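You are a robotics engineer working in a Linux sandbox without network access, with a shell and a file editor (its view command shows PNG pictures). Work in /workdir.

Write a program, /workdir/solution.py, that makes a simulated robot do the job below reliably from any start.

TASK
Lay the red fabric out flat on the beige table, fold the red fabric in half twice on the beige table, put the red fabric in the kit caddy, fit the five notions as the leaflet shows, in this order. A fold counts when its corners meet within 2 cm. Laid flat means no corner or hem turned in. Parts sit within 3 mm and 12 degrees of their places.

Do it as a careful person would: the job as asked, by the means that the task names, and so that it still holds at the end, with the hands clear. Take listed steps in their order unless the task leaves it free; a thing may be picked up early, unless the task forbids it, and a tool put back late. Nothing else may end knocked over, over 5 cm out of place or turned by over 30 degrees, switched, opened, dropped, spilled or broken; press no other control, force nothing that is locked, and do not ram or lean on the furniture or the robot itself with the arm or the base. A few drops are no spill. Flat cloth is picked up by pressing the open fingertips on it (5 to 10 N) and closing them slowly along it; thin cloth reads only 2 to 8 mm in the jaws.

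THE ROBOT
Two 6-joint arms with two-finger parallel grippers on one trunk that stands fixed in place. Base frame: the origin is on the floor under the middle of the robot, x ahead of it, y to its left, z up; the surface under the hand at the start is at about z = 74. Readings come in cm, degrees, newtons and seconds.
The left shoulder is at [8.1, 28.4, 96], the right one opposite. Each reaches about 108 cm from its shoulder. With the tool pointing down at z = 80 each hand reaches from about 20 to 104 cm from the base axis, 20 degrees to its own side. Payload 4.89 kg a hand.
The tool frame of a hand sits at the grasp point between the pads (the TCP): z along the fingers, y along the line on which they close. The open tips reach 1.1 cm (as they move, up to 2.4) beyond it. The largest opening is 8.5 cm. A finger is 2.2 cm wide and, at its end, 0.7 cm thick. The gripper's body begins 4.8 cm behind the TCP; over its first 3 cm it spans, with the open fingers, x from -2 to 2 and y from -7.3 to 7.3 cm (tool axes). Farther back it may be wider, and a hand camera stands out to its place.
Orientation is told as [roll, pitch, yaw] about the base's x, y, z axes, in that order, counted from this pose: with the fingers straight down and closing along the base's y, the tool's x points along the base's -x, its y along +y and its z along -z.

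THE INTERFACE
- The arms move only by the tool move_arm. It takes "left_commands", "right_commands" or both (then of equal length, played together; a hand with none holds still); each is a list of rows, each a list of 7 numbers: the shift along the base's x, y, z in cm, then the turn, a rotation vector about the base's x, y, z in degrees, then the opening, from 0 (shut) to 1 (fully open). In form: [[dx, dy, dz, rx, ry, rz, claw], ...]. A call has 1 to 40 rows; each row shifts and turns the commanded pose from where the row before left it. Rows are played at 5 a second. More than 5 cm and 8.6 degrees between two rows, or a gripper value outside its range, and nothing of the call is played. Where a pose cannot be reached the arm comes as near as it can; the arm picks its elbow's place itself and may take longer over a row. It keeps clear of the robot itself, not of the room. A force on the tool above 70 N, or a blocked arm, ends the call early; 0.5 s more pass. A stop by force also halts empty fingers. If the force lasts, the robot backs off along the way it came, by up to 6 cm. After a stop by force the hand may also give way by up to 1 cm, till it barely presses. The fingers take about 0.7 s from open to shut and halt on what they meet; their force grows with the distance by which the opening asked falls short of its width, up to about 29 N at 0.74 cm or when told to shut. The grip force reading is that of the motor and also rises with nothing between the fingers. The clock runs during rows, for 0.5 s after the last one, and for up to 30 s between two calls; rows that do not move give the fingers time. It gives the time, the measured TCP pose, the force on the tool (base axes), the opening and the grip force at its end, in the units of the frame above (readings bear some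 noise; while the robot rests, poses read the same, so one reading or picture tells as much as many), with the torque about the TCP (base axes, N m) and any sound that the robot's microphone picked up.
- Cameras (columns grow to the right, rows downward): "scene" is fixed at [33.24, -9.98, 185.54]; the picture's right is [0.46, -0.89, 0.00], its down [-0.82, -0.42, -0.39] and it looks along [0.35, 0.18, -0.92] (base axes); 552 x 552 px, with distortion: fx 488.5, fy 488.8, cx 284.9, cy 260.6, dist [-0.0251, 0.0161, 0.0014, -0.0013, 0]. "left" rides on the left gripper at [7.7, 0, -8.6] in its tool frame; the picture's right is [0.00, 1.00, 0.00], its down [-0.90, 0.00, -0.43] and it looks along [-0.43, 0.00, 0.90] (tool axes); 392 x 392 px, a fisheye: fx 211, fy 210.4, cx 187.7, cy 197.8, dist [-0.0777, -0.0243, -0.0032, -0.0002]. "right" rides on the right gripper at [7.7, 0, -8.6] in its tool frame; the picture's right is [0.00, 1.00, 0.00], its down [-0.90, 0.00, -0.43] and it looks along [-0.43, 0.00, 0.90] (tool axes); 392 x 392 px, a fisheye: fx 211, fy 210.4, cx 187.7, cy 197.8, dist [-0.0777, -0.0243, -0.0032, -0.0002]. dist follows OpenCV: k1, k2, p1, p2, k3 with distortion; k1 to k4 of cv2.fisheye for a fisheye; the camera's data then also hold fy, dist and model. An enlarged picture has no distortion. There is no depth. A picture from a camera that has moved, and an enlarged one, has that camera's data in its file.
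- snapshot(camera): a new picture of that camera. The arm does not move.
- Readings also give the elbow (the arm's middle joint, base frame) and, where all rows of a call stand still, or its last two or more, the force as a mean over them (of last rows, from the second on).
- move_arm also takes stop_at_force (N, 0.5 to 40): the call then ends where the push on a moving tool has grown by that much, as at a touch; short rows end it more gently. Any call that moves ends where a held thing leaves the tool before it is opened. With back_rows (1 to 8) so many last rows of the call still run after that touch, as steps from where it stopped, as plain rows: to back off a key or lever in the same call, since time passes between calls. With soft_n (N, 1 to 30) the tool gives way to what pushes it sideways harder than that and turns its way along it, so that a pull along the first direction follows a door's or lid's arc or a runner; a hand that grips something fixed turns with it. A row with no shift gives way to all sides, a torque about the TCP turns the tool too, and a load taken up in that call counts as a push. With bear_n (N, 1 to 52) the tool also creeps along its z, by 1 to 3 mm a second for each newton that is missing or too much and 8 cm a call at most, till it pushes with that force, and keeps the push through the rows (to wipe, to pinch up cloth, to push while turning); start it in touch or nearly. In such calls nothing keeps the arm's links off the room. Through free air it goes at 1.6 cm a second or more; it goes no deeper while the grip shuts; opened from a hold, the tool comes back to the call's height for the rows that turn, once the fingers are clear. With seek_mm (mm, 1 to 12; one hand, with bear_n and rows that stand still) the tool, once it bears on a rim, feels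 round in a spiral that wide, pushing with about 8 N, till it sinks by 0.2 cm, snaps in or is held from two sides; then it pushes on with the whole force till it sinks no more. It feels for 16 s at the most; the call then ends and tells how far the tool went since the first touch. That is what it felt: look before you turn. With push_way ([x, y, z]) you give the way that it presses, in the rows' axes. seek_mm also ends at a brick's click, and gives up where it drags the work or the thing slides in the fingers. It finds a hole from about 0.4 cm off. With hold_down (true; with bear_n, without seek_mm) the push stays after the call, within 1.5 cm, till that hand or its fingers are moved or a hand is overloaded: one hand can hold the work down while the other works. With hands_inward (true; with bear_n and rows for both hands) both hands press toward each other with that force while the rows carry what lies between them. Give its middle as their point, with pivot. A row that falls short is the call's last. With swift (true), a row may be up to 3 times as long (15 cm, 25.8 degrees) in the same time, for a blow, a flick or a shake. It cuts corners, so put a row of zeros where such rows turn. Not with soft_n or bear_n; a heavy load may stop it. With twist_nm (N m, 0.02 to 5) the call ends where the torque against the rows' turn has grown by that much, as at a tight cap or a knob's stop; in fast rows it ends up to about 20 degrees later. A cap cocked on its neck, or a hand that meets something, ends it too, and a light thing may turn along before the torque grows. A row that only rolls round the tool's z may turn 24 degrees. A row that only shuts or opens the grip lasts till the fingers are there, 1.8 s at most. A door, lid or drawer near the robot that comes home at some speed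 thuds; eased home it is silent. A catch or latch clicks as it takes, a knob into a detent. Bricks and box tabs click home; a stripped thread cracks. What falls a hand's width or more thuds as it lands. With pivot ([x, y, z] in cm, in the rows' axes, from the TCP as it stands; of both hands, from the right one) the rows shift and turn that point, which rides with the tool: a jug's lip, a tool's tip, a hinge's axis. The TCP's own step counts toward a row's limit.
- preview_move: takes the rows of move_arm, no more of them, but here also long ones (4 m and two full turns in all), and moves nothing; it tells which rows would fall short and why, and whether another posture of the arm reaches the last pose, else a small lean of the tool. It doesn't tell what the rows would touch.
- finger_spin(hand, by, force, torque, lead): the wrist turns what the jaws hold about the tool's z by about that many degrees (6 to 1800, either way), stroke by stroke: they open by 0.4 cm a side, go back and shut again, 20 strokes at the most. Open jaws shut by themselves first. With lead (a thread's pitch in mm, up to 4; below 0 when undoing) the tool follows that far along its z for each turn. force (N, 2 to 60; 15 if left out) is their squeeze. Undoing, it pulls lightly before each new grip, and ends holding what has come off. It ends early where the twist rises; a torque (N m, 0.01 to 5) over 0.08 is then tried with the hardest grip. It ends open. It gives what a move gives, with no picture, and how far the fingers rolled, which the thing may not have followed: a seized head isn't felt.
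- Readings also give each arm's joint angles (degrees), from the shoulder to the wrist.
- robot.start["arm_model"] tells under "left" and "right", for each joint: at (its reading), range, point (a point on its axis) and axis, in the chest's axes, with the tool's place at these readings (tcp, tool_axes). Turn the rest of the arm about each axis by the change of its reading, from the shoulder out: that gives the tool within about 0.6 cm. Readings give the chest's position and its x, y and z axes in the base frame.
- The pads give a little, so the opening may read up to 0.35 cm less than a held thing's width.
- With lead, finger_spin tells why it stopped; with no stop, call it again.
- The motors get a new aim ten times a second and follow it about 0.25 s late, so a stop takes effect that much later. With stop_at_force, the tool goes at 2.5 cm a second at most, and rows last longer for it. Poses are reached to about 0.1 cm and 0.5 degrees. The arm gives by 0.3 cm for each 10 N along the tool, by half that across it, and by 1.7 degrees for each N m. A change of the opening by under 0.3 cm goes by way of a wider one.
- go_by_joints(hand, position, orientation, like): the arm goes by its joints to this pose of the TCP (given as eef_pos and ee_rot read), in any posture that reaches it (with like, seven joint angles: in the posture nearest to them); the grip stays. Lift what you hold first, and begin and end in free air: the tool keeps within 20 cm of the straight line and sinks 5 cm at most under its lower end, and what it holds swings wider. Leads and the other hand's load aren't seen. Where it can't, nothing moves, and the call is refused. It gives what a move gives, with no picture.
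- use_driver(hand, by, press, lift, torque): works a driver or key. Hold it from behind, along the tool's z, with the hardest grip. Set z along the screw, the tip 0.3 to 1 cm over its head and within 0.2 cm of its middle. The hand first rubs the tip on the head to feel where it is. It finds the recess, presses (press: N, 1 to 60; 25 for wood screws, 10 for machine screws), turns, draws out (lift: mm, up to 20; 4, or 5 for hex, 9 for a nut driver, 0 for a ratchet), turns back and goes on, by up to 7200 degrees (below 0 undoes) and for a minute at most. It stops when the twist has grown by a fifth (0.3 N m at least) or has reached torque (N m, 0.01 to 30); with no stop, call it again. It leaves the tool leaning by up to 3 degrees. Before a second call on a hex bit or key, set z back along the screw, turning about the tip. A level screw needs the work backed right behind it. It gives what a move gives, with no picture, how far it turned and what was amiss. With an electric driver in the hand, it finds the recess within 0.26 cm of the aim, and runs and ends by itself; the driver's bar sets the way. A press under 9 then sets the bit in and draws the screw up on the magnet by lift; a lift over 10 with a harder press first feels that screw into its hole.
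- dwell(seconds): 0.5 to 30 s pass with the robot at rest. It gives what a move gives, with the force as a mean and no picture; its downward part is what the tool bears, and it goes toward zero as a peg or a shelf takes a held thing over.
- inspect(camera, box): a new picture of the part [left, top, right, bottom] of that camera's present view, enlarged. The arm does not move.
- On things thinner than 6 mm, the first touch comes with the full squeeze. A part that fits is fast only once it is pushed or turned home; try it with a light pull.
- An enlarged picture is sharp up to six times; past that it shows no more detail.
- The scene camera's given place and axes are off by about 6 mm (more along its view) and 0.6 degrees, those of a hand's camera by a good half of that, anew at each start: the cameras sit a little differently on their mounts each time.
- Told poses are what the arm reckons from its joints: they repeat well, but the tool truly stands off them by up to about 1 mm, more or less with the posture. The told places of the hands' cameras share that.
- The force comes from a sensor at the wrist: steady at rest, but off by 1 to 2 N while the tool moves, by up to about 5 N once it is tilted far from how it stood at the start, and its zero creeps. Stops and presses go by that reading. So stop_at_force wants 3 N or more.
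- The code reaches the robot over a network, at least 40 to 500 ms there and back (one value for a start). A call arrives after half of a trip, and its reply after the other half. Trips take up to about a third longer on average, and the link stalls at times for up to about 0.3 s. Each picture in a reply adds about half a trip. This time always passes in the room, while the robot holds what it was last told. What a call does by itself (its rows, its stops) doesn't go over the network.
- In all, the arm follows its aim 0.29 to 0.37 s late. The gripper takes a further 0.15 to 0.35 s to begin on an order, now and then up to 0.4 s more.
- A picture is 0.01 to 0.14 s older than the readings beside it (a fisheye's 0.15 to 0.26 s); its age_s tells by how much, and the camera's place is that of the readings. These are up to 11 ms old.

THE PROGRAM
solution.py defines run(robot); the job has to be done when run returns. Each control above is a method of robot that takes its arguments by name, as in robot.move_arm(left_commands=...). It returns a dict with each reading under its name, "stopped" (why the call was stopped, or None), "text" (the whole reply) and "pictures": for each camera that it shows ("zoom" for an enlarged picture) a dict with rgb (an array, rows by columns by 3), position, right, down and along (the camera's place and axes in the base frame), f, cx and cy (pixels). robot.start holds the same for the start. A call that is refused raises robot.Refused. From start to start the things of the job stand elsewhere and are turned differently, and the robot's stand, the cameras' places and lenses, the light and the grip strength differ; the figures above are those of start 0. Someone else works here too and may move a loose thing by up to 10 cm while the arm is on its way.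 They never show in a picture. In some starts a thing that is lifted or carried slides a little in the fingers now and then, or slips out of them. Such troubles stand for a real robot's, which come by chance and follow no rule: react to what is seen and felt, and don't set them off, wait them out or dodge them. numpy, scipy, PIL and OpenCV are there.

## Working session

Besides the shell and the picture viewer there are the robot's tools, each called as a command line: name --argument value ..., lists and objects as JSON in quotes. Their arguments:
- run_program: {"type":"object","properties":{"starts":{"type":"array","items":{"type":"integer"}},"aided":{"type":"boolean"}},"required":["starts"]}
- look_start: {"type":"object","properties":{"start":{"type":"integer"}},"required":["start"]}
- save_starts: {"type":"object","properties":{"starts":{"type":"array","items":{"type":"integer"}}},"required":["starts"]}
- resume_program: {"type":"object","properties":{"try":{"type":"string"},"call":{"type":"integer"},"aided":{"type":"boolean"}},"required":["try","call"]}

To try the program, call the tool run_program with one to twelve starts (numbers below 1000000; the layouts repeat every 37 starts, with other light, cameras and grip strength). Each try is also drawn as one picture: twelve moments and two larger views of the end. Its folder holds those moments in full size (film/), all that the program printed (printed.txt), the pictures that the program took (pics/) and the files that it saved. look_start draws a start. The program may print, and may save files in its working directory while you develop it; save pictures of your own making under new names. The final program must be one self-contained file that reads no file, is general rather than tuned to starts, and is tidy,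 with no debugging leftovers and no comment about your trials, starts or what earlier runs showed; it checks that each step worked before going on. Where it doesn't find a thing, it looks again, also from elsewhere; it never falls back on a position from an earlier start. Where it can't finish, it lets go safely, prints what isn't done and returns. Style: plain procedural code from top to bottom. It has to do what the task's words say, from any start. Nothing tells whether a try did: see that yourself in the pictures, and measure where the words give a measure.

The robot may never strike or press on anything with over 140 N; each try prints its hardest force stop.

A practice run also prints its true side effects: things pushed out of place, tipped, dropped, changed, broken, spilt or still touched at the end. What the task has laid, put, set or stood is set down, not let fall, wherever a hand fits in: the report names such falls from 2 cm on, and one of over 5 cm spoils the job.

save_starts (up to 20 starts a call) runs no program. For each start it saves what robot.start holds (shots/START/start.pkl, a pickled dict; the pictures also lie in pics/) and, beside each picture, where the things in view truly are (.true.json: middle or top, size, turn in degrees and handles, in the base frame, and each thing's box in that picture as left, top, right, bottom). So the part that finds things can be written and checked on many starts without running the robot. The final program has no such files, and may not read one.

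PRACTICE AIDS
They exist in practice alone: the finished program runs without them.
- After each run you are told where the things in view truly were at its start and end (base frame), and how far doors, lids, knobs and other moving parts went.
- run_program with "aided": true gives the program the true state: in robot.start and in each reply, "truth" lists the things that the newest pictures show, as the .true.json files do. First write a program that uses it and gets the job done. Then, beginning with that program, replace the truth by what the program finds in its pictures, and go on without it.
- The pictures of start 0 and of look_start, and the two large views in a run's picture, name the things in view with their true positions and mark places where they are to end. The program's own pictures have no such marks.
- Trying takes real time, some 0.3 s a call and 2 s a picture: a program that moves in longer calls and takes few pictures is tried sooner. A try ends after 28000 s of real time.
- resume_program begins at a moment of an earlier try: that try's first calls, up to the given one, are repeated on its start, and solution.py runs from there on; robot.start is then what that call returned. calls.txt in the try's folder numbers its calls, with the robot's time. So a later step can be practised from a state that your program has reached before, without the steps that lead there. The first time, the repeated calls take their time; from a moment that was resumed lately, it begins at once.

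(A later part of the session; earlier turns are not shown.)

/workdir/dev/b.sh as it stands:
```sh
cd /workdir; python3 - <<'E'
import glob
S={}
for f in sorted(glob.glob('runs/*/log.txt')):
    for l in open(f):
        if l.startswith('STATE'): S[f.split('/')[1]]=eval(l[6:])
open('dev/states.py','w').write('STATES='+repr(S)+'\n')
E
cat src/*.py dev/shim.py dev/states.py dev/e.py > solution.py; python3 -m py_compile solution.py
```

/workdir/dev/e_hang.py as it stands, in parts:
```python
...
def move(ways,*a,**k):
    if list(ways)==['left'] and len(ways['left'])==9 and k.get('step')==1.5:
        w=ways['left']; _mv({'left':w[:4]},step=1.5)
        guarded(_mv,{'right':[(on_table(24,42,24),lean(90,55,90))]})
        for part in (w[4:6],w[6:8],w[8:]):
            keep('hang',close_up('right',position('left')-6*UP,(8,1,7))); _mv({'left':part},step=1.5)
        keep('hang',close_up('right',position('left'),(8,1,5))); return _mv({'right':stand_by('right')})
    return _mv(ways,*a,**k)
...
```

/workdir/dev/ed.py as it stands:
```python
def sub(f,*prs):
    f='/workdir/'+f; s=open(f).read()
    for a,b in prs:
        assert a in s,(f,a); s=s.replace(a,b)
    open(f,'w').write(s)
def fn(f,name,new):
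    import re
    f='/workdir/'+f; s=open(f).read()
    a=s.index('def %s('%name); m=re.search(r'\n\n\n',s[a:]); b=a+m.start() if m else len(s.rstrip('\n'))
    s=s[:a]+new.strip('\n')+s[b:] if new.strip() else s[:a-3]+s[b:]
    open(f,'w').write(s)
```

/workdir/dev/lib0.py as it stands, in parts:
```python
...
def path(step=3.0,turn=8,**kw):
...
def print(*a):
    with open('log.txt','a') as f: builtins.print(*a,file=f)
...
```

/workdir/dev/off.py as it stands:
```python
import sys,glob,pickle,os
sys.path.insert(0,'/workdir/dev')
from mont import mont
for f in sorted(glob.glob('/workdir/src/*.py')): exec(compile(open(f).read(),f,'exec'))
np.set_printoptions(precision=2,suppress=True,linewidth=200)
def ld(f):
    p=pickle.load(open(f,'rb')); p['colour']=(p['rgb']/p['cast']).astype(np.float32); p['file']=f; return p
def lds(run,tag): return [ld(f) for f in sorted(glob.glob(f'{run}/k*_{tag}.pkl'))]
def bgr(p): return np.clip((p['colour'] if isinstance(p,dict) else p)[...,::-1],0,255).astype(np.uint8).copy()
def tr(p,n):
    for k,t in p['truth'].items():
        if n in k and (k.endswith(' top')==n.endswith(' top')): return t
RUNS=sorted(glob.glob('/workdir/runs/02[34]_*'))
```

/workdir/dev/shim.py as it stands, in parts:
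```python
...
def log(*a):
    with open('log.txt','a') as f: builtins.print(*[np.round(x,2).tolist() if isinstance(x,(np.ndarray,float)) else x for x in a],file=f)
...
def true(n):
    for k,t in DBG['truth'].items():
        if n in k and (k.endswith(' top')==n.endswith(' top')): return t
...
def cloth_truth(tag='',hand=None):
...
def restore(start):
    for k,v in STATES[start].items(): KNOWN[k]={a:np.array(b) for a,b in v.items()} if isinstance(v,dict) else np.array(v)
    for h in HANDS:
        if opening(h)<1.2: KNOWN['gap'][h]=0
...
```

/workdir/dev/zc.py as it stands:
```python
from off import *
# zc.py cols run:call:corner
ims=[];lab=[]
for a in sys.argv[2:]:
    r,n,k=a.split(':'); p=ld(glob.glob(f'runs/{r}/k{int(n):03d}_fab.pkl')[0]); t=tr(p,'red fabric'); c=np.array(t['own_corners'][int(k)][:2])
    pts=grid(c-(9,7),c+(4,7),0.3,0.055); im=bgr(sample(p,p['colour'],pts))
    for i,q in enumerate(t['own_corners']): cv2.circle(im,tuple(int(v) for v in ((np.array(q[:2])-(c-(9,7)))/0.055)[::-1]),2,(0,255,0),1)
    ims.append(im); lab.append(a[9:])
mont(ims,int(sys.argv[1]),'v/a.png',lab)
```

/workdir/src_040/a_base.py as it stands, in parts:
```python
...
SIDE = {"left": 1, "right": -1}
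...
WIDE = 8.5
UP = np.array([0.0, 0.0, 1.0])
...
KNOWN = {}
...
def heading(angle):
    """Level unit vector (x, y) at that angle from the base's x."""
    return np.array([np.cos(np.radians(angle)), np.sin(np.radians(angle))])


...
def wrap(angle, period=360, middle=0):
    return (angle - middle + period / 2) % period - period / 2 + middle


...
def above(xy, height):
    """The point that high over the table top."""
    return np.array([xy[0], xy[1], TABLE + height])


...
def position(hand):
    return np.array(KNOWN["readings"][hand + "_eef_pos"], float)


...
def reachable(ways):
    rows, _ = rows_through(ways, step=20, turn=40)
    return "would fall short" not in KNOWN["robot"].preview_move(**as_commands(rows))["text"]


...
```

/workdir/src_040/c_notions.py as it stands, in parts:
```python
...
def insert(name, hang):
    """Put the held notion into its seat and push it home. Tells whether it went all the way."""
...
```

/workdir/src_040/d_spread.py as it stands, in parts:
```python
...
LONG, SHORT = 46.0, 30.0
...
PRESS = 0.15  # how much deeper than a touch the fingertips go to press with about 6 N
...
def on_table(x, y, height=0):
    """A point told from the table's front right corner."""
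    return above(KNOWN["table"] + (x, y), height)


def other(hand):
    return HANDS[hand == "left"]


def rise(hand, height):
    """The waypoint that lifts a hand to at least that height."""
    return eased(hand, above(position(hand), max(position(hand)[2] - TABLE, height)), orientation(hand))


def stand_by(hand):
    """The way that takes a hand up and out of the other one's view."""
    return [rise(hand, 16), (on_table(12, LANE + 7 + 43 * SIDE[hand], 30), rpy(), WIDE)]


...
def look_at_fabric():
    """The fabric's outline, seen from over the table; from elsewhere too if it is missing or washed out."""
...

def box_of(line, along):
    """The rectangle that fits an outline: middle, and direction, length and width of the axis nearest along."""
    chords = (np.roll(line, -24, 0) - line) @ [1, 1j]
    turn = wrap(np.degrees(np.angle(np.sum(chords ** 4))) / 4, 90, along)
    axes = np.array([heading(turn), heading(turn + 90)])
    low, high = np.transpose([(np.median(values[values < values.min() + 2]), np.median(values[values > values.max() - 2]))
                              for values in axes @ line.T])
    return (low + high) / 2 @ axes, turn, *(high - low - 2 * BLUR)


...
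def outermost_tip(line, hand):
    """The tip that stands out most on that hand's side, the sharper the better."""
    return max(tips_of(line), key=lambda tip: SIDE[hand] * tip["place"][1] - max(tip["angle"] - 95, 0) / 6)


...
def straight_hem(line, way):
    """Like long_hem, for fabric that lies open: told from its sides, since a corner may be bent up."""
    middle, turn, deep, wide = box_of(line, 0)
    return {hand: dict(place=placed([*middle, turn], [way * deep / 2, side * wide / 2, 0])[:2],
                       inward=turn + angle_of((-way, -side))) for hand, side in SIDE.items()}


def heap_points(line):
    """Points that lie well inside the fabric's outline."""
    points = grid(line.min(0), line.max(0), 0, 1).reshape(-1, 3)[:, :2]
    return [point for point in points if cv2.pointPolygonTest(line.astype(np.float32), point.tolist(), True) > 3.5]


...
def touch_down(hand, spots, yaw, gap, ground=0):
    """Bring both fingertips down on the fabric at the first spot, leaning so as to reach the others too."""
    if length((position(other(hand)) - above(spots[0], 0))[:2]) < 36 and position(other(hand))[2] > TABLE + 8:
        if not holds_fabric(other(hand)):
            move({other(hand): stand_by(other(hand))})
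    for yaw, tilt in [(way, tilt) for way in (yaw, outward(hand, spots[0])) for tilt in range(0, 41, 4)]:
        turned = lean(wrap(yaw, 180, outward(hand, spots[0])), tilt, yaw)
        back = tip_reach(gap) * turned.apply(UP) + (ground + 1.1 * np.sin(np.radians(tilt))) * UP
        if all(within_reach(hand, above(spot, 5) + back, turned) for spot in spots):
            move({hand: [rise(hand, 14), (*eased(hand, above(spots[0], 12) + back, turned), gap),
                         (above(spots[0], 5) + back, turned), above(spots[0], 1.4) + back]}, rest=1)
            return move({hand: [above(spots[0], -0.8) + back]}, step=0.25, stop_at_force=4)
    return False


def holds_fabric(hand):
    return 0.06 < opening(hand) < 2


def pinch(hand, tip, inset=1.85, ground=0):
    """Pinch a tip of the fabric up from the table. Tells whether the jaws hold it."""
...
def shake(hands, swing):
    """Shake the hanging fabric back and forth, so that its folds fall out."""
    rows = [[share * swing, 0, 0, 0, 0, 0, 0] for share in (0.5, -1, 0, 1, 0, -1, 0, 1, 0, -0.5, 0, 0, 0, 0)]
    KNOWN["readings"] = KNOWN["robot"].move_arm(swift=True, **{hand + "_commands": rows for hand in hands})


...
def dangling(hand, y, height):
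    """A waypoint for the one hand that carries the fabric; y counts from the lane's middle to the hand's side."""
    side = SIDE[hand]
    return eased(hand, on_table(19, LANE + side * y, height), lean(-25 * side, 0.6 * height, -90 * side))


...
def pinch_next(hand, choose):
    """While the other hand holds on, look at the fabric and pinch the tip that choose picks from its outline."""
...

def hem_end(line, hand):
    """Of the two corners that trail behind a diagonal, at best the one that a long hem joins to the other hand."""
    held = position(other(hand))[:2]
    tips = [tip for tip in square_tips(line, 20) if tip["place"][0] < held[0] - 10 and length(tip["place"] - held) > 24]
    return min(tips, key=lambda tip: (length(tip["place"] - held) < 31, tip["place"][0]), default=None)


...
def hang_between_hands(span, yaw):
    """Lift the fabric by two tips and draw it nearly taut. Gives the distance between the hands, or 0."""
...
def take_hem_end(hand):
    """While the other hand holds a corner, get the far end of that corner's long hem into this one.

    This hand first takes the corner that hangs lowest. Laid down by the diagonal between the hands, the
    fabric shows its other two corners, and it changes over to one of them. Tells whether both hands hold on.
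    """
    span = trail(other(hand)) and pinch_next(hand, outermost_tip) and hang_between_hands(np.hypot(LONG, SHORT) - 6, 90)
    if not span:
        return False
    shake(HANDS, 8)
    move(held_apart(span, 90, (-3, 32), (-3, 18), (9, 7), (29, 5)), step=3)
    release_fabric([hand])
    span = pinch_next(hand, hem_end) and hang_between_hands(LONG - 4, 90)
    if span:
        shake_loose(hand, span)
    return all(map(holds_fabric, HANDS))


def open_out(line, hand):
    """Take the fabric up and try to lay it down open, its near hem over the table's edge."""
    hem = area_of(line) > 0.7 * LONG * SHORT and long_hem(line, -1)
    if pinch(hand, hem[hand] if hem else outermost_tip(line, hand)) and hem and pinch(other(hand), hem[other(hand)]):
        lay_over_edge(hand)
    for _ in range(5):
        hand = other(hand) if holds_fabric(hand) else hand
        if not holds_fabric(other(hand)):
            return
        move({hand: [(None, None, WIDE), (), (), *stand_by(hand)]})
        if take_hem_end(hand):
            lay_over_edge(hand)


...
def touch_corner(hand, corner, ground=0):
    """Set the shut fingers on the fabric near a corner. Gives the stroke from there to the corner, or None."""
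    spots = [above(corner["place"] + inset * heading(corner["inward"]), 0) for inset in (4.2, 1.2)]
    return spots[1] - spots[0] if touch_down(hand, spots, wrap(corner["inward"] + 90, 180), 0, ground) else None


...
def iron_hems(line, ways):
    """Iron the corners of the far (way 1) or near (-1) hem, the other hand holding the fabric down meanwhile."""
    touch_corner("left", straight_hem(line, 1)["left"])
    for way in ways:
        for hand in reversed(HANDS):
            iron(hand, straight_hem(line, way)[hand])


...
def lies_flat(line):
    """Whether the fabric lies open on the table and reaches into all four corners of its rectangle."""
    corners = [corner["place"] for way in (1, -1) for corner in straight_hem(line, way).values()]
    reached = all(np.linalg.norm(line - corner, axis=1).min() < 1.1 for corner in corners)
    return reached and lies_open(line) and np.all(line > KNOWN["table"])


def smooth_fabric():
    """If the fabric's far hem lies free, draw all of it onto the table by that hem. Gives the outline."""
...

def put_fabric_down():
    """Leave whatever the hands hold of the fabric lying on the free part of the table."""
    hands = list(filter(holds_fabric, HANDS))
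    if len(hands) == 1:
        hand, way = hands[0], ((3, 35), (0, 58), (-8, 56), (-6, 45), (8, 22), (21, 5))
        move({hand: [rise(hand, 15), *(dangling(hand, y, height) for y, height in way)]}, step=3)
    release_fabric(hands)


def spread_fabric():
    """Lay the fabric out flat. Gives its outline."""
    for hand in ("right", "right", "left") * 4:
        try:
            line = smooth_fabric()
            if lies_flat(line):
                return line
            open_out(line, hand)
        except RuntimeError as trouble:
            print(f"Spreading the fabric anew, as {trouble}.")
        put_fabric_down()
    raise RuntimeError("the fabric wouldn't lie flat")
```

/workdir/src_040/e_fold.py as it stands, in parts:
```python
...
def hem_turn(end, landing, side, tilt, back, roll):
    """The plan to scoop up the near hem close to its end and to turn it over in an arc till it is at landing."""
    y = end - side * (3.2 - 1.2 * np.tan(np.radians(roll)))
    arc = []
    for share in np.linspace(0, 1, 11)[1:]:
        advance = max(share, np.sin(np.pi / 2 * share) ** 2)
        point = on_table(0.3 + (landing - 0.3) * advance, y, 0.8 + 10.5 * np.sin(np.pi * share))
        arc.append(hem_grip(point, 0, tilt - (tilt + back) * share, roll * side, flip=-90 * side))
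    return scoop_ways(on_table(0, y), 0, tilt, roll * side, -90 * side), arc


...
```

View /workdir/v/a.png

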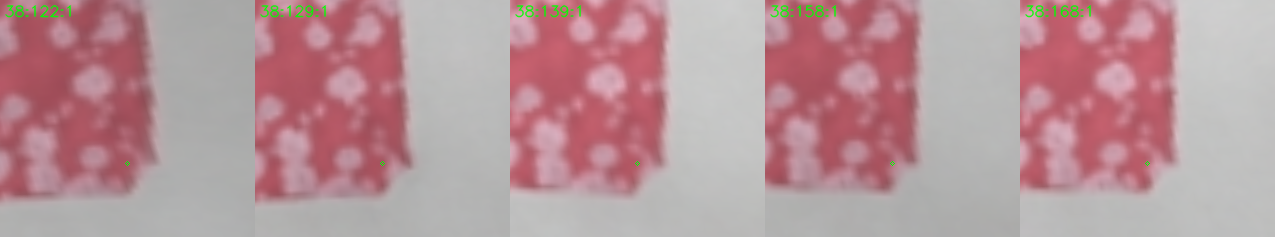

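```bash
cd /workdir && cat > /tmp/p.py <<'E'
import sys; sys.path.insert(0,'/workdir/dev')
from ed import *
fn('src/d_spread.py','trail','''
def trail(hand, sink):
    """Let the fabric hang from one hand, then draw it aside, lower by sink, so that its end trails on the table."""
    move({other(hand): stand_by(other(hand))})
    move({hand: [rise(hand, 15), dangling(hand, 3, 35), dangling(hand, 3, 62)]})
    shake([hand], 9)
    for across in (-10, -5, 0):
        way = ((across, 58), (across + 3, 53), (10, 46 - sink), (28, 39 - sink), (34 - 4 * SIDE[hand], 30 - sink))
        ways = {hand: [dangling(hand, y, height) for y, height in way]}
        if reachable(ways):
            break
    move(ways, step=3)
    return holds_fabric(hand)
''')
sub('src/d_spread.py',
('''    span = trail(other(hand)) and pinch_next(hand, outermost_tip) and hang_between_hands(np.hypot(LONG, SHORT) - 6, 90)
''','''    held = any(trail(other(hand), sink) and pinch_next(hand, choose)
               for sink, choose in ((0, trailing_corner), (8, outermost_tip)))
    span = held and hang_between_hands(np.hypot(LONG, SHORT) - 6, 90)
'''),
('''def hem_end(line, hand):''','''def trailing_corner(line, hand):
    tip = outermost_tip(line, hand)
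    return tip["angle"] < 105 and tip


def hem_end(line, hand):'''),
('''        move({hand: [(None, None, WIDE), (), (), *stand_by(hand)]})
''','''        move({hand: [(None, None, WIDE)]}, rest=2)
'''),
('''        move({hand: [rise(hand, 15), *(dangling(hand, y, height) for y, height in way)]}, step=3)
''','''        move({other(hand): stand_by(other(hand))})
        move({hand: [rise(hand, 15), *(dangling(hand, y, height) for y, height in way)]}, step=3)
'''),
('''    reached = all(np.linalg.norm(line - corner, axis=1).min() < 1.1 for corner in corners)
''','''    reached = all(depth_in(line, corner) > -0.7 for corner in corners)
'''),
('''if cv2.pointPolygonTest(line.astype(np.float32), point.tolist(), True) > 3.5]''','''if depth_in(line, point) > 3.5]'''),
('''def box_of(line, along):''','''def depth_in(line, point):
    """How far inside an outline a point lies; below zero, outside."""
    return cv2.pointPolygonTest(line.astype(np.float32), point.tolist(), True)


def box_of(line, along):'''),
('''        try:
            line = smooth_fabric()
''','''        try:
            put_fabric_down()
            line = smooth_fabric()
'''),
('''            print(f"Spreading the fabric anew, as {trouble}.")
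        put_fabric_down()
''','''            print(f"Spreading the fabric anew, as {trouble}.")
    put_fabric_down()
'''),
)
sub('src/e_fold.py',
('''        advance = max(share, np.sin(np.pi / 2 * share) ** 2)
        point = on_table(0.3 + (landing - 0.3) * advance, y,''','''        point = on_table(0.3 + (landing - 0.3) * share, y,'''))
E
python3 /tmp/p.py; cat > dev/e.py <<'E'
def experiment(robot):
    restore('040_start38')
    def st(tag):
        line=look_at_fabric(); C=np.array(true('red fabric')['own_corners']); log('RES',tag,np.linalg.norm(C[1]-C[0]),np.linalg.norm(C[1]-C[2]),C[1],depth_in(line,straight_hem(line,1)['left']['place'])); return line
    line=st('start')
    for inset in (1.85,2.6,3.2,2.2):
        c=straight_hem(line,1)['left']
        ok=pinch('left',c,inset); cloth_truth('held','left')
        move({'left':[(position('left')-1.5*UP),(None,None,4.0)]},rest=4); move({'left':[rise('left',14)]},step=2)
        line=st('pinch %s %s'%(inset,ok))
        if depth_in(line,c['place'])>-0.6: break
    iron_hems(line,[1]); st('ironed')
E
bash dev/b.sh; cat dev/pi.py | head -30; sed -n '150,160p' runs/040_start38/calls.txt
```

```text
import sys,re,glob,numpy as np
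for r in sorted(sum((glob.glob('runs/%s_*'%a) for a in sys.argv[1:]),[])):
    ev={i:[] for i in range(4)}; order=None; top=None
    for l in open(r+'/log.txt'):
        if l.startswith('TRUE look'): C=np.array(eval(re.search(r'\[\[.*\]\]',l).group(0)))
        if l.startswith('> pinch') and 'angle' in l:
            t=eval(re.search(r'\{.*\}',l).group(0)); d=np.linalg.norm(C[:,:2]-t['place'],axis=1); k=d.argmin()
            if d[k]<7: ev[k].append('%s%.1f/%.0f'%('+' if '-> True' in l else '-',d[k],t['angle']))
        if l.startswith('> spread_fabric'):
            c=C.mean(0); order=[int(np.argmax((C-c)[:,:2]@d)) for d in((1,-1),(-1,-1),(-1,1),(1,1))]; F=C
        if l.startswith('> has_size') and ' 23.0 15.0' in l and top is None: top=C[order[0],2]-74
    if top is not None: print(r[5:].replace('start','').ljust(7),'TOP%d z%.1f'%(order[0],top),' '.join(ev[order[0]]).ljust(34),'BOT%d flat z%.1f'%(order[3],F[order[3],2]-74),' '.join(ev[order[3]]))
150 249.4 s move_arm
151 252.6 s move_arm
152 257.1 s move_arm
153 259.1 s move_arm
154 262.3 s move_arm
155 265.2 s move_arm
156 265.3 s preview_move
157 267.7 s move_arm
158 267.8 s snapshot
159 271.0 s move_arm
160 273.0 s move_arm
```

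resume_program --try "040_start38" --call 158 --aided true

```text
start 38: the program ran to its end; ended at 327 s after 31 calls; force stops 0; side effects: none; picture: runs/041_start38/film.png
truly, at the start (base frame, cm): red fabric middle [60.2, -6.3, 76.2], its own corners [[67.5, -11.2, 74.6], [58.5, 4.8, 74.6], [62.2, -9.7, 78.7], [61.6, -21.8, 74.1]], 20% lying open; beige table top [81.5, 32.0, 74.0], turned 90.0 degrees; kit caddy top [70.3, 35.0, 75.1], turned -90.0 degrees; fabric glue pen middle [53.1, 55.3, 77.6], turned -159.0 degrees; round tape measure middle [45.8, 40.8, 75.4], turned -90.0 degrees; brass thimble middle [47.3, 64.6, 75.1], turned 3.0 degrees; pincushion middle [43.0, 26.6, 76.3], turned -43.0 degrees; chalk liner middle [48.3, 33.8, 77.3], turned 168.0 degrees; kit caddy middle [66.2, 35.0, 76.0], turned -90.0 degrees; black class mat middle [61.0, 35.0, 74.1], turned -90.0 degrees; leaflet middle [97.0, 12.2, 87.3], turned -81.0 degrees
truly, at the end (base frame, cm): red fabric middle [57.4, -10.5, 74.1], its own corners [[71.7, -33.6, 74.1], [71.4, 10.1, 74.1], [43.2, 12.8, 74.1], [42.0, -32.9, 74.1]], 99% lying open; beige table top [81.5, 32.0, 74.0], turned 90.0 degrees; kit caddy top [70.3, 35.0, 75.1], turned -90.0 degrees; fabric glue pen middle [53.1, 55.3, 77.6], turned -159.0 degrees; round tape measure middle [45.8, 40.8, 75.4], turned -90.0 degrees; brass thimble middle [47.3, 64.6, 75.1], turned 3.0 degrees; pincushion middle [43.0, 26.6, 76.3], turned -43.0 degrees; chalk liner middle [48.3, 33.8, 77.3], turned 168.0 degrees; black class mat middle [61.0, 35.0, 74.1], turned -90.0 degrees; kit caddy middle [66.2, 35.0, 76.0], turned -90.0 degrees
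```

```bash
cd /workdir && grep -h '^RES\|^held\|^> pinch' runs/041_start38/log.txt | cut -c1-170; grep -h '^  #' runs/041_start38/log.txt | grep ' l5 ' | cut -c1-100; ls runs/041_start38/*.pkl; python3 dev/zc.py 6 $(ls runs/041_start38/k*_fab.pkl | sed 's/.*k\([0-9]*\)_fab.pkl/041_start38:\1:1/')
```

```text
RES start 44.3 28.28 [70.4, 9.4, 74.1] -1.03
> pinch #11 t286 left {'place': [72.12, 10.6], 'inward': -136.65} 1.85 -> True 
held corner 1 0.21
RES pinch 1.85 True 43.4 28.56 [71.6, 9.8, 74.2] -0.64
RES ironed 43.7 28.33 [71.4, 10.1, 74.1] -0.89
  #11 t=286 l5 [70.81, 9.23, 79.43] [0.1, 0.0, -128.7] F[-0.1, -0.4, -0.6] o0.16
runs/041_start38/k006_fab.pkl
runs/041_start38/k018_fab.pkl
runs/041_start38/k031_fab.pkl
```

View /workdir/v/a.png

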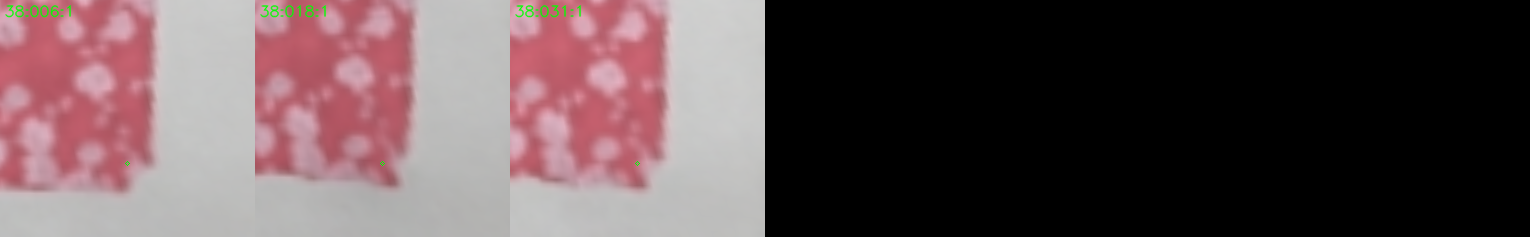

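```bash
cd /workdir && cat > dev/e.py <<'E'
def experiment(robot):
    restore('040_start38')
    def st(tag):
        line=look_at_fabric(); C=np.array(true('red fabric')['own_corners']); log('RES',tag,np.linalg.norm(C[1]-C[0]),np.linalg.norm(C[1]-C[2]),C[1],depth_in(line,straight_hem(line,1)['left']['place'])); 
        if np.linalg.norm(C[1]-C[2])>29.3 and np.linalg.norm(C[1]-C[0])>44.8: raise RuntimeError('fixed')
        return line
    line=st('start')
    for a,b,d,hold in ((1.9,-0.8,PRESS,True),(1.4,4.5,PRESS,False)):
        c=straight_hem(line,1)['left']
        if hold:
            touch_corner('right',straight_hem(line,-1)['right']); move({'right':[position('right')-0.4*UP]})
        spots=[above(c['place']+i*heading(c['inward']),0) for i in (a,b)]
        touch_down('left',spots,wrap(c['inward']+90,180),0)
        p=position('left')-d*UP
        move({'left':[p,p+spots[1]-spots[0],(),p+spots[1]-spots[0]+3*UP]},step=0.4)
        line=st('stroke %s %s'%(a,b))
    for inset,tw in ((1.2,0),(2.8,0),(1.2,90),(1.6,45),(1.6,-45)):
        c=straight_hem(line,1)['left']
        ok=pinch('left',dict(place=c['place']+inset*heading(c['inward']),inward=c['inward']+tw),0); cloth_truth('held','left')
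        move({'left':[(position('left')-1.5*UP),(None,None,4.0)]},rest=4); move({'left':[rise('left',14)]},step=2)
        line=st('pinch %s %s %s'%(inset,tw,ok))
    iron_hems(line,[1]); st('ironed')
E
bash dev/b.sh
```

```text
(no output)
```

resume_program --try "040_start38" --call 158 --aided true

```text
start 38: the program ran to its end; ended at 465 s after 97 calls; force stops 1, the hardest at 70 N; side effects: none; picture: runs/042_start38/film.png
truly, at the start (base frame, cm): red fabric middle [60.2, -6.3, 76.2], its own corners [[67.5, -11.2, 74.6], [58.5, 4.8, 74.6], [62.2, -9.7, 78.7], [61.6, -21.8, 74.1]], 20% lying open; beige table top [81.5, 32.0, 74.0], turned 90.0 degrees; kit caddy top [70.3, 35.0, 75.1], turned -90.0 degrees; fabric glue pen middle [53.1, 55.3, 77.6], turned -159.0 degrees; round tape measure middle [45.8, 40.8, 75.4], turned -90.0 degrees; brass thimble middle [47.3, 64.6, 75.1], turned 3.0 degrees; pincushion middle [43.0, 26.6, 76.3], turned -43.0 degrees; chalk liner middle [48.3, 33.8, 77.3], turned 168.0 degrees; kit caddy middle [66.2, 35.0, 76.0], turned -90.0 degrees; black class mat middle [61.0, 35.0, 74.1], turned -90.0 degrees; leaflet middle [97.0, 12.2, 87.3], turned -81.0 degrees
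truly, at the end (base frame, cm): red fabric middle [59.8, -8.3, 74.1], its own corners [[73.1, -32.1, 74.1], [74.8, 12.7, 74.1], [46.5, 15.5, 74.1], [43.5, -30.0, 74.1]], 100% lying open; beige table top [81.5, 32.0, 74.0], turned 90.0 degrees; kit caddy top [70.3, 35.0, 75.1], turned -90.0 degrees; fabric glue pen middle [53.1, 55.3, 77.6], turned -159.0 degrees; round tape measure middle [45.8, 40.8, 75.4], turned -90.0 degrees; brass thimble middle [47.3, 64.6, 75.1], turned 3.0 degrees; pincushion middle [43.0, 26.6, 76.3], turned -43.0 degrees; chalk liner middle [48.3, 33.8, 77.3], turned 168.0 degrees; black class mat middle [61.0, 35.0, 74.1], turned -90.0 degrees; kit caddy middle [66.2, 35.0, 76.0], turned -90.0 degrees
```

```bash
cd /workdir && R=042_start38; grep -h '^RES\|^held\|Error' runs/$R/log.txt | cut -c1-170; python3 dev/zc.py 5 $(ls runs/$R/k*_fab.pkl | sed "s/.*k\([0-9]*\)_fab.pkl/$R:\1:1/")
```

```text
RES start 44.3 28.28 [70.4, 9.4, 74.1] -1.04
RES stroke 1.9 -0.8 44.3 28.28 [70.4, 9.4, 74.1] -0.98
RES stroke 1.4 4.5 43.31 27.67 [69.7, 8.4, 74.1] -2.04
held corner 1 3.45
RES pinch 1.2 0 False 43.31 27.67 [69.7, 8.4, 74.1] -2.08
held corner 1 1.59
RES pinch 2.8 0 True 43.01 26.73 [70.3, 9.1, 74.1] -1.71
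held corner 1 3.01
RES pinch 1.2 90 False 44.1 27.81 [71.5, 10.5, 74.1] -1.01
held corner 1 0.17
RES pinch 1.6 45 True 44.45 28.48 [73.5, 10.4, 74.1] -0.54
held corner 1 0.31
RES pinch 1.6 -45 True 44.3 28.23 [73.6, 12.0, 74.2] -0.83
RES ironed 44.83 28.44 [74.8, 12.7, 74.1] -0.64
```

View /workdir/v/a.png

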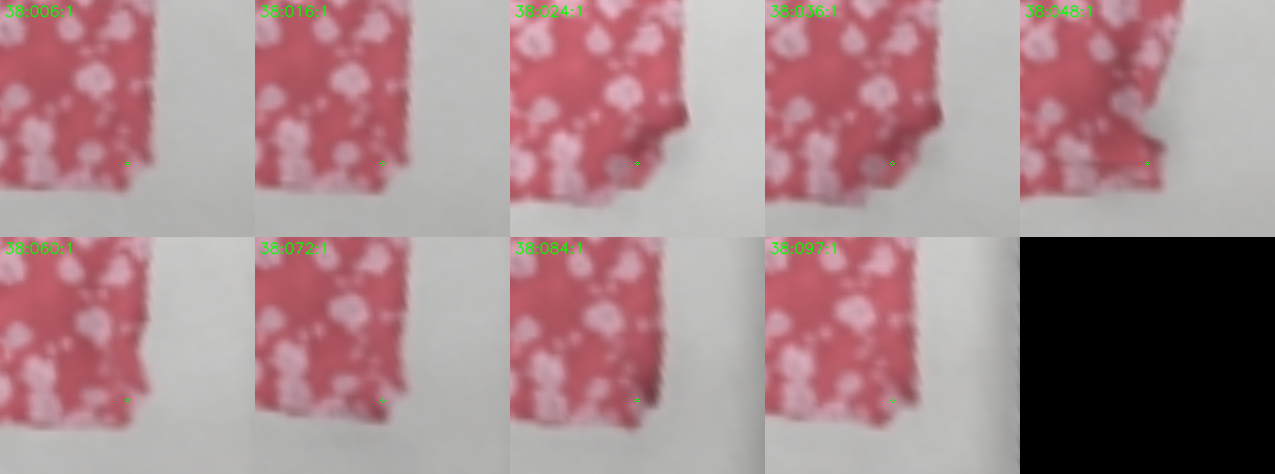

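```bash
cd /workdir && grep -n -m1 -B6 -A1 '70 N' runs/042_start38/log.txt | cut -c1-330; echo; grep -n -m1 -B7 -A1 '70 N' runs/040_start50/log.txt | cut -c1-420
```

```text
3-TRUE look#6 area 1359 [[70.8, -34.9, 74.1], [70.4, 9.4, 74.1], [42.2, 11.5, 74.1], [41.1, -33.9, 74.1]] 30:29.7 21:28.3 32:45.4 01:44.3 31:52.3 02:54.5 1.0 74.5
4-RES start 44.3 28.28 [70.4, 9.4, 74.1] -1.04
5-  #7 t=274 r12 [44.21, -31.04, 77.76] [-0.1, -0.1, -46.8] F[-0.9, 0.1, -0.2] o0.00
6-  #8 t=276 r9 [44.24, -31.03, 76.54] [0.0, -0.1, -46.8] F[-0.1, -0.1, 0.1] o0.00 stopped in row 7 (right hand): the force on the tool changed by as much as was asked; the commanded pose now lies on the row's line, as far along as t
7-  #9 t=277 r1 [44.21, -31.02, 76.55] [-0.1, 0.0, -46.8] F[-1.1, 0.2, 1.2] o0.00
8-  #10 t=280 l14 [70.62, 9.31, 77.76] [0.0, -0.1, -46.8] F[-0.3, 0.5, 0.0] o0.00
9:  #11 t=281 l9 [70.64, 9.31, 77.76] [0.1, -0.1, -46.8] F[-0.7, -0.2, -0.4] o0.00 stops so far: 1, the hardest at 70 N stopped in row 1 (right hand): the force on the tool passed its limit at 70 N (the readings are from after the stop); the commanded pose is now the me
10-  #12 t=285 l17 [72.59, 11.1, 80.65] [0.1, -0.1, -46.8] F[-0.5, -0.2, -0.4] o0.00 stops so far: 1, the hardest at 70 N

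121-  #160 t=292 r13 [69.85, -38.84, 76.47] [-0.1, -0.1, 45.0] F[0.3, -0.1, 4.1] o0.00
122-  #161 t=295 l8 [67.7, 2.75, 77.79] [-0.1, 0.0, -45.1] F[0.1, -0.1, 0.1] o0.00
123-  #162 t=297 l9 [67.75, 2.75, 76.52] [-0.1, 0.0, -45.1] F[0.3, -0.2, 1.1] o0.00 stopped in row 7 (left hand): the force on the tool changed by as much as was asked; the commanded pose now lies on the row's line, as far along as th
124-  #163 t=300 l13 [69.86, 4.83, 76.53] [-0.1, 0.0, -45.1] F[0.3, -0.1, 3.1] o0.00
125-  #164 t=305 r19 [44.33, -36.69, 77.72] [0.0, 0.0, -45.1] F[-0.2, -0.9, 1.2] o0.00
126-  #165 t=307 r9 [44.41, -36.74, 76.5] [0.0, 0.0, -45.1] F[-0.1, -1.0, 0.4] o0.00 stopped in row 8 (right hand): the force on the tool changed by as much as was asked; the commanded pose now lies on the row's line, as far along as t
127-  #166 t=312 r13 [42.26, -38.76, 76.59] [0.0, 0.1, -45.1] F[1.2, -0.6, 2.7] o0.00
128:  #167 t=314 l19 [58.31, 3.83, 88.14] [0.1, -0.4, -4.8] F[-0.4, -0.4, 0.5] o0.00 stops so far: 1, the hardest at 70 N stopped in row 10 (right hand): the force on the tool passed its limit at 70 N (the readings are from after the stop); the commanded pose is now the m
129-  #168 t=318 l12 [50.65, 33.01, 103.96] [-0.2, 0.0, -0.3] F[0.4, -0.6, -0.3] o8.51 r12 [42.39, -38.79, 90.14] [0.0, 0.0, -45.1] F[0.7, -0.8, 0.7] o0.00 stops so far: 1, the hardest at 70 N
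```

```bash
cd /workdir && cat > dev/e.py <<'E'
def experiment(robot):
    restore('040_start38')
    def rd(t):
        r=KNOWN['readings']; log('RD',t,r['time_s'],r['right_eef_pos'],r['right_contact_force'],r['right_joint angles'],r['left_contact_force'],r['chest position'])
    line=look_at_fabric()
    c=straight_hem(line,1)['left']
    touch_corner('right',straight_hem(line,-1)['right']); rd('touch'); move({'right':[position('right')-0.4*UP]}); rd('press')
    for i in range(8):
        KNOWN['readings']=robot.dwell(seconds=0.5); rd('dwell')
    spots=[above(c['place']+i*heading(c['inward']),0) for i in (1.9,-0.8)]
    try: touch_down('left',spots,wrap(c['inward']+90,180),0)
    finally: rd('left'); log(KNOWN['readings']['text'])
    for i in range(4):
        KNOWN['readings']=robot.dwell(seconds=0.5); rd('dwell')
E
bash dev/b.sh
```

```text
(no output)
```

resume_program --try "040_start38" --call 158 --aided true

```text
start 38: the program ran to its end; ended at 296 s after 23 calls; force stops 1, the hardest at 70 N; side effects: kit fabric is still touched; picture: runs/043_start38/film.png
truly, at the start (base frame, cm): red fabric middle [60.2, -6.3, 76.2], its own corners [[67.5, -11.2, 74.6], [58.5, 4.8, 74.6], [62.2, -9.7, 78.7], [61.6, -21.8, 74.1]], 20% lying open; beige table top [81.5, 32.0, 74.0], turned 90.0 degrees; kit caddy top [70.3, 35.0, 75.1], turned -90.0 degrees; fabric glue pen middle [53.1, 55.3, 77.6], turned -159.0 degrees; round tape measure middle [45.8, 40.8, 75.4], turned -90.0 degrees; brass thimble middle [47.3, 64.6, 75.1], turned 3.0 degrees; pincushion middle [43.0, 26.6, 76.3], turned -43.0 degrees; chalk liner middle [48.3, 33.8, 77.3], turned 168.0 degrees; kit caddy middle [66.2, 35.0, 76.0], turned -90.0 degrees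; black class mat middle [61.0, 35.0, 74.1], turned -90.0 degrees; leaflet middle [97.0, 12.2, 87.3], turned -81.0 degrees
truly, at the end (base frame, cm): red fabric middle [56.6, -11.7, 74.1], its own corners [[70.8, -34.9, 74.1], [70.5, 9.4, 74.0], [42.2, 11.5, 74.1], [41.1, -33.9, 74.1]], 100% lying open; beige table top [81.5, 32.0, 74.0], turned 90.0 degrees; kit caddy top [70.3, 35.0, 75.1], turned -90.0 degrees; fabric glue pen middle [53.1, 55.3, 77.6], turned -159.0 degrees; round tape measure middle [45.8, 40.8, 75.4], turned -90.0 degrees; brass thimble middle [47.3, 64.6, 75.1], turned 3.0 degrees; pincushion middle [43.0, 26.6, 76.3], turned -43.0 degrees; chalk liner middle [48.3, 33.8, 77.3], turned 168.0 degrees; leaflet middle [97.0, 12.2, 87.3], turned -81.0 degrees; kit caddy middle [66.2, 35.0, 76.0], turned -90.0 degrees; black class mat middle [61.0, 35.0, 74.1], turned -90.0 degrees
```

```bash
cd /workdir && grep -v '^TRUE' runs/043_start38/log.txt | cut -c1-400
```

```text
  #3 t=269 l2 [50.57, 37.98, 104.0] [-0.2, -0.1, 0.1] F[-0.3, -0.3, 0.0] o8.47 r2 [60.64, -13.98, 104.01] [-0.2, -0.1, -0.2] F[-0.4, -0.2, 0.1] o8.47
  #5 t=271 r3 [60.54, -13.92, 103.99] [0.1, 0.3, 0.3] F[-0.6, -0.5, 0.0] o8.47
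  #7 t=274 r12 [44.17, -31.02, 77.77] [-0.1, -0.1, -46.8] F[-0.1, 0.0, -0.2] o0.00
  #8 t=276 r9 [44.3, -31.01, 76.54] [0.0, -0.1, -46.8] F[0.2, -0.2, 0.1] o0.00 stopped in row 8 (right hand): the force on the tool changed by as much as was asked; the commanded pose now lies on the row's line, as far along as t
RD touch 276.0 [44.3, -31.01, 76.54] [0.2, -0.2, 0.1] [-3.6, 16.5, 0.0, 140.3, 156.8, 90.1, 43.2] [-0.4, 0.1, 0.6] [-0.01, 0.0, 95.97]
  #9 t=277 r1 [44.29, -31.0, 76.53] [0.0, -0.1, -46.8] F[0.8, 0.3, 2.2] o0.00
RD press 276.8 [44.29, -31.0, 76.53] [0.8, 0.3, 2.2] [-3.6, 16.5, 0.0, 140.3, 156.8, 90.1, 43.2] [-0.1, -0.5, -0.3] [-0.03, 0.01, 95.97]
RD dwell 278.2 [44.31, -30.99, 76.53] [0.2, -0.1, 1.1] [-3.6, 16.5, 0.0, 140.2, 156.7, 90.1, 43.2] [-0.7, -0.1, 0.1] [-0.02, 0.0, 95.97]
RD dwell 279.3 [44.31, -30.99, 76.52] [-0.8, -0.6, 2.1] [-3.6, 16.5, 0.0, 140.2, 156.8, 90.1, 43.2] [-0.3, 0.2, -0.4] [-0.01, 0.0, 95.97]
RD dwell 280.3 [44.31, -30.99, 76.53] [-0.8, -0.8, 1.6] [-3.6, 16.5, 0.0, 140.3, 156.8, 90.1, 43.2] [-0.3, 0.3, -0.1] [-0.01, 0.0, 95.97]
RD dwell 281.4 [44.31, -30.99, 76.53] [-0.6, -0.5, 1.7] [-3.6, 16.5, 0.0, 140.2, 156.8, 90.1, 43.2] [-0.2, 0.2, 0.2] [-0.01, 0.0, 95.97]
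RD dwell 282.5 [44.31, -30.99, 76.53] [-0.8, -0.6, 1.7] [-3.6, 16.5, 0.0, 140.2, 156.8, 90.1, 43.2] [-0.4, 0.1, 0.0] [-0.01, 0.0, 95.97]
RD dwell 283.6 [44.31, -30.99, 76.53] [-0.7, -0.5, 1.8] [-3.6, 16.5, 0.0, 140.2, 156.8, 90.1, 43.2] [-0.5, 0.1, -0.1] [-0.01, 0.0, 95.97]
RD dwell 284.6 [44.31, -30.99, 76.53] [-1.0, -0.4, 1.6] [-3.6, 16.5, 0.0, 140.2, 156.8, 90.1, 43.2] [-0.5, 0.2, -0.1] [-0.01, 0.0, 95.97]
RD dwell 285.7 [44.31, -30.99, 76.53] [-0.8, -0.4, 1.7] [-3.6, 16.5, 0.0, 140.2, 156.8, 90.1, 43.2] [-0.1, 0.3, 0.2] [-0.01, 0.0, 95.97]
  #18 t=289 l14 [70.61, 9.32, 77.77] [0.1, 0.1, -46.4] F[-0.2, 0.1, 0.0] o0.00 stops so far: 1, the hardest at 70 N
  #19 t=291 l9 [70.75, 9.24, 76.55] [0.1, 0.1, -46.4] F[-0.5, -0.1, 1.1] o0.00 stops so far: 1, the hardest at 70 N stopped in row 7 (left hand): the force on the tool changed by as much as was asked; the commanded pose now lies on the row's line, as far along as th
RD left 291.2 [44.31, -30.99, 76.54] [0.2, -0.7, 0.6] [-3.6, 16.5, 0.0, 140.3, 156.8, 90.1, 43.2] [-0.5, -0.1, 1.1] [-0.01, 0.0, 95.97]
time_s: 291.2
left_eef_pos: [70.75, 9.24, 76.55]
left_ee_rot: [0.1, 0.1, -46.4]
left_contact_force: [-0.5, -0.1, 1.1]
left_torque: [0.03, -0.05, 0.0]
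left_opening: 0.0
left_gripper_force: 24.5
left_joint angles: [16.2, 46.4, 0.0, 82.4, 128.7, 90.1, -30.2]
left_elbow: [35.31, 32.71, 125.32]
right_eef_pos: [44.31, -30.99, 76.54]
right_ee_rot: [0.0, -0.1, -46.8]
right_contact_force: [0.2, -0.7, 0.6]
right_torque: [0.07, 0.01, -0.01]
right_opening: 0.0
right_gripper_force: 24.0
right_joint angles: [-3.6, 16.5, 0.0, 140.3, 156.8, 90.1, 43.2]
right_elbow: [18.09, -42.07, 136.78]
left joints allow a turn about the tool's z of: [140.0, -200.0]
chest position: [-0.01, 0.0, 95.97]
chest axes: [[1.0, 0.0, 0.0], [0.0, 1.0, 0.0], [0.0, 0.0, 1.0]]
stops so far: 1, the hardest at 70 N
stopped in row 7 (left hand): the force on the tool changed by as much as was asked; the commanded pose now lies on the row's line, as far along as the tool got
RD dwell 292.3 [44.31, -30.99, 76.54] [-0.3, -0.6, 0.3] [-3.6, 16.5, 0.0, 140.3, 156.8, 90.1, 43.2] [-0.5, 0.3, 0.9] [-0.01, 0.0, 95.97]
RD dwell 293.4 [44.31, -30.99, 76.54] [-0.3, -0.5, 0.4] [-3.6, 16.5, 0.0, 140.3, 156.8, 90.1, 43.2] [-0.7, 0.4, 1.1] [-0.01, 0.0, 95.97]
RD dwell 294.5 [44.31, -30.99, 76.54] [-0.4, -0.7, 0.5] [-3.6, 16.5, 0.0, 140.3, 156.8, 90.1, 43.2] [-0.4, -0.1, 1.0] [-0.01, 0.0, 95.97]
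RD dwell 295.5 [44.31, -30.99, 76.54] [-0.3, -0.7, 0.3] [-3.6, 16.5, 0.0, 140.3, 156.8, 90.1, 43.2] [-0.4, 0.1, 1.0] [-0.01, 0.0, 95.97]
real 32.21 sim 295.5
```

```bash
cd /workdir && cat > dev/e.py <<'E'
def experiment(robot):
    restore('040_start38')
    line=look_at_fabric()
    def rd(h):
        r=KNOWN['readings']; m=re.search(r'stops so far: (\d+), the hardest at (\d+)',r['text'])
        return '%.2f/%.1f%s'%(r[h+'_eef_pos'][2],r[h+'_contact_force'][2],'/S%s@%s'%m.groups() if m else '')
    bare=dict(place=KNOWN['table']+(38,20),inward=0)
    for h,c,tag in (('right',straight_hem(line,-1)['right'],'near'),('right',straight_hem(line,1)['right'],'far'),('right',bare,'bare')):
        for d in (0.15,0.25,0.4):
            touch_corner(h,c); o=[rd(h)]; move({h:[position(h)-d*UP]}); o.append(rd(h))
            for i in range(9):
                KNOWN['readings']=robot.dwell(seconds=0.5); o.append(rd(h))
            log('RD',tag,d,*o)
    move({'right':[rise('right',15)]})
E
bash dev/b.sh
```

```text
(no output)
```

resume_program --try "040_start38" --call 158 --aided true

```text
start 38: the program ran to its end; ended at 412 s after 115 calls; force stops 1, the hardest at 70 N; side effects: none; picture: runs/044_start38/film.png
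truly, at the start (base frame, cm): red fabric middle [60.2, -6.3, 76.2], its own corners [[67.5, -11.2, 74.6], [58.5, 4.8, 74.6], [62.2, -9.7, 78.7], [61.6, -21.8, 74.1]], 20% lying open; beige table top [81.5, 32.0, 74.0], turned 90.0 degrees; kit caddy top [70.3, 35.0, 75.1], turned -90.0 degrees; fabric glue pen middle [53.1, 55.3, 77.6], turned -159.0 degrees; round tape measure middle [45.8, 40.8, 75.4], turned -90.0 degrees; brass thimble middle [47.3, 64.6, 75.1], turned 3.0 degrees; pincushion middle [43.0, 26.6, 76.3], turned -43.0 degrees; chalk liner middle [48.3, 33.8, 77.3], turned 168.0 degrees; kit caddy middle [66.2, 35.0, 76.0], turned -90.0 degrees; black class mat middle [61.0, 35.0, 74.1], turned -90.0 degrees; leaflet middle [97.0, 12.2, 87.3], turned -81.0 degrees
truly, at the end (base frame, cm): red fabric middle [56.6, -11.7, 74.1], its own corners [[70.8, -34.9, 74.1], [70.4, 9.4, 74.1], [42.2, 11.5, 74.1], [41.1, -33.9, 74.1]], 100% lying open; beige table top [81.5, 32.0, 74.0], turned 90.0 degrees; kit caddy top [70.3, 35.0, 75.1], turned -90.0 degrees; fabric glue pen middle [53.1, 55.3, 77.6], turned -159.0 degrees; round tape measure middle [45.8, 40.8, 75.4], turned -90.0 degrees; brass thimble middle [47.3, 64.6, 75.1], turned 3.0 degrees; pincushion middle [43.0, 26.6, 76.3], turned -43.0 degrees; chalk liner middle [48.3, 33.8, 77.3], turned 168.0 degrees; black class mat middle [61.0, 35.0, 74.1], turned -90.0 degrees; kit caddy middle [66.2, 35.0, 76.0], turned -90.0 degrees; leaflet middle [97.0, 12.2, 87.3], turned -81.0 degrees
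```

```bash
cd /workdir && grep '^RD\|Error' runs/044_start38/log.txt | cut -c1-400
```

```text
RD near 0.15 76.54/-0.3 76.51/9.6 76.58/1.5 76.51/41.1 76.58/1.2 76.50/33.5 76.58/1.1 76.52/0.3 76.58/-0.2 76.54/-0.7 76.56/0.9
RD near 0.25 76.56/1.4 76.57/1.6 76.61/2.6 76.58/0.6 76.58/0.3 76.58/0.0 76.56/0.7 76.56/-0.2 76.55/1.1 76.54/1.8 76.52/12.7
RD near 0.4 76.57/0.3 76.58/0.7 76.49/32.0 76.57/-0.2 76.49/11.0 76.59/1.2 76.51/28.4/S1@70 76.53/11.3/S1@70 76.52/14.9/S1@70 76.53/4.8/S1@70 76.53/5.2/S1@70
RD far 0.15 76.56/1.0/S1@70 76.55/3.9/S1@70 76.54/4.3/S1@70 76.54/4.4/S1@70 76.54/4.1/S1@70 76.54/4.1/S1@70 76.54/4.1/S1@70 76.54/4.2/S1@70 76.54/4.1/S1@70 76.54/4.1/S1@70 76.54/4.3/S1@70
RD far 0.25 76.54/1.1/S1@70 76.52/7.4/S1@70 76.52/6.9/S1@70 76.52/6.8/S1@70 76.52/6.8/S1@70 76.52/7.0/S1@70 76.52/6.7/S1@70 76.52/7.0/S1@70 76.52/6.9/S1@70 76.52/6.8/S1@70 76.52/6.8/S1@70
RD far 0.4 76.56/0.9/S1@70 76.54/9.0/S1@70 76.54/9.0/S1@70 76.54/9.3/S1@70 76.54/9.3/S1@70 76.54/9.4/S1@70 76.54/9.5/S1@70 76.54/9.1/S1@70 76.54/9.4/S1@70 76.54/9.4/S1@70 76.54/9.6/S1@70
RD bare 0.15 76.41/0.7/S1@70 76.41/4.9/S1@70 76.41/4.5/S1@70 76.41/4.5/S1@70 76.41/4.6/S1@70 76.41/4.7/S1@70 76.41/4.3/S1@70 76.41/4.3/S1@70 76.41/4.6/S1@70 76.41/4.6/S1@70 76.41/4.5/S1@70
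RD bare 0.25 76.40/1.0/S1@70 76.40/4.2/S1@70 76.40/4.4/S1@70 76.40/4.2/S1@70 76.40/4.1/S1@70 76.40/4.1/S1@70 76.40/4.1/S1@70 76.40/4.0/S1@70 76.40/4.2/S1@70 76.40/4.2/S1@70 76.40/4.3/S1@70
RD bare 0.4 76.43/0.4/S1@70 76.43/8.1/S1@70 76.43/8.2/S1@70 76.43/8.2/S1@70 76.43/8.0/S1@70 76.43/8.1/S1@70 76.43/8.0/S1@70 76.43/8.3/S1@70 76.43/8.1/S1@70 76.43/8.0/S1@70 76.43/8.2/S1@70
```

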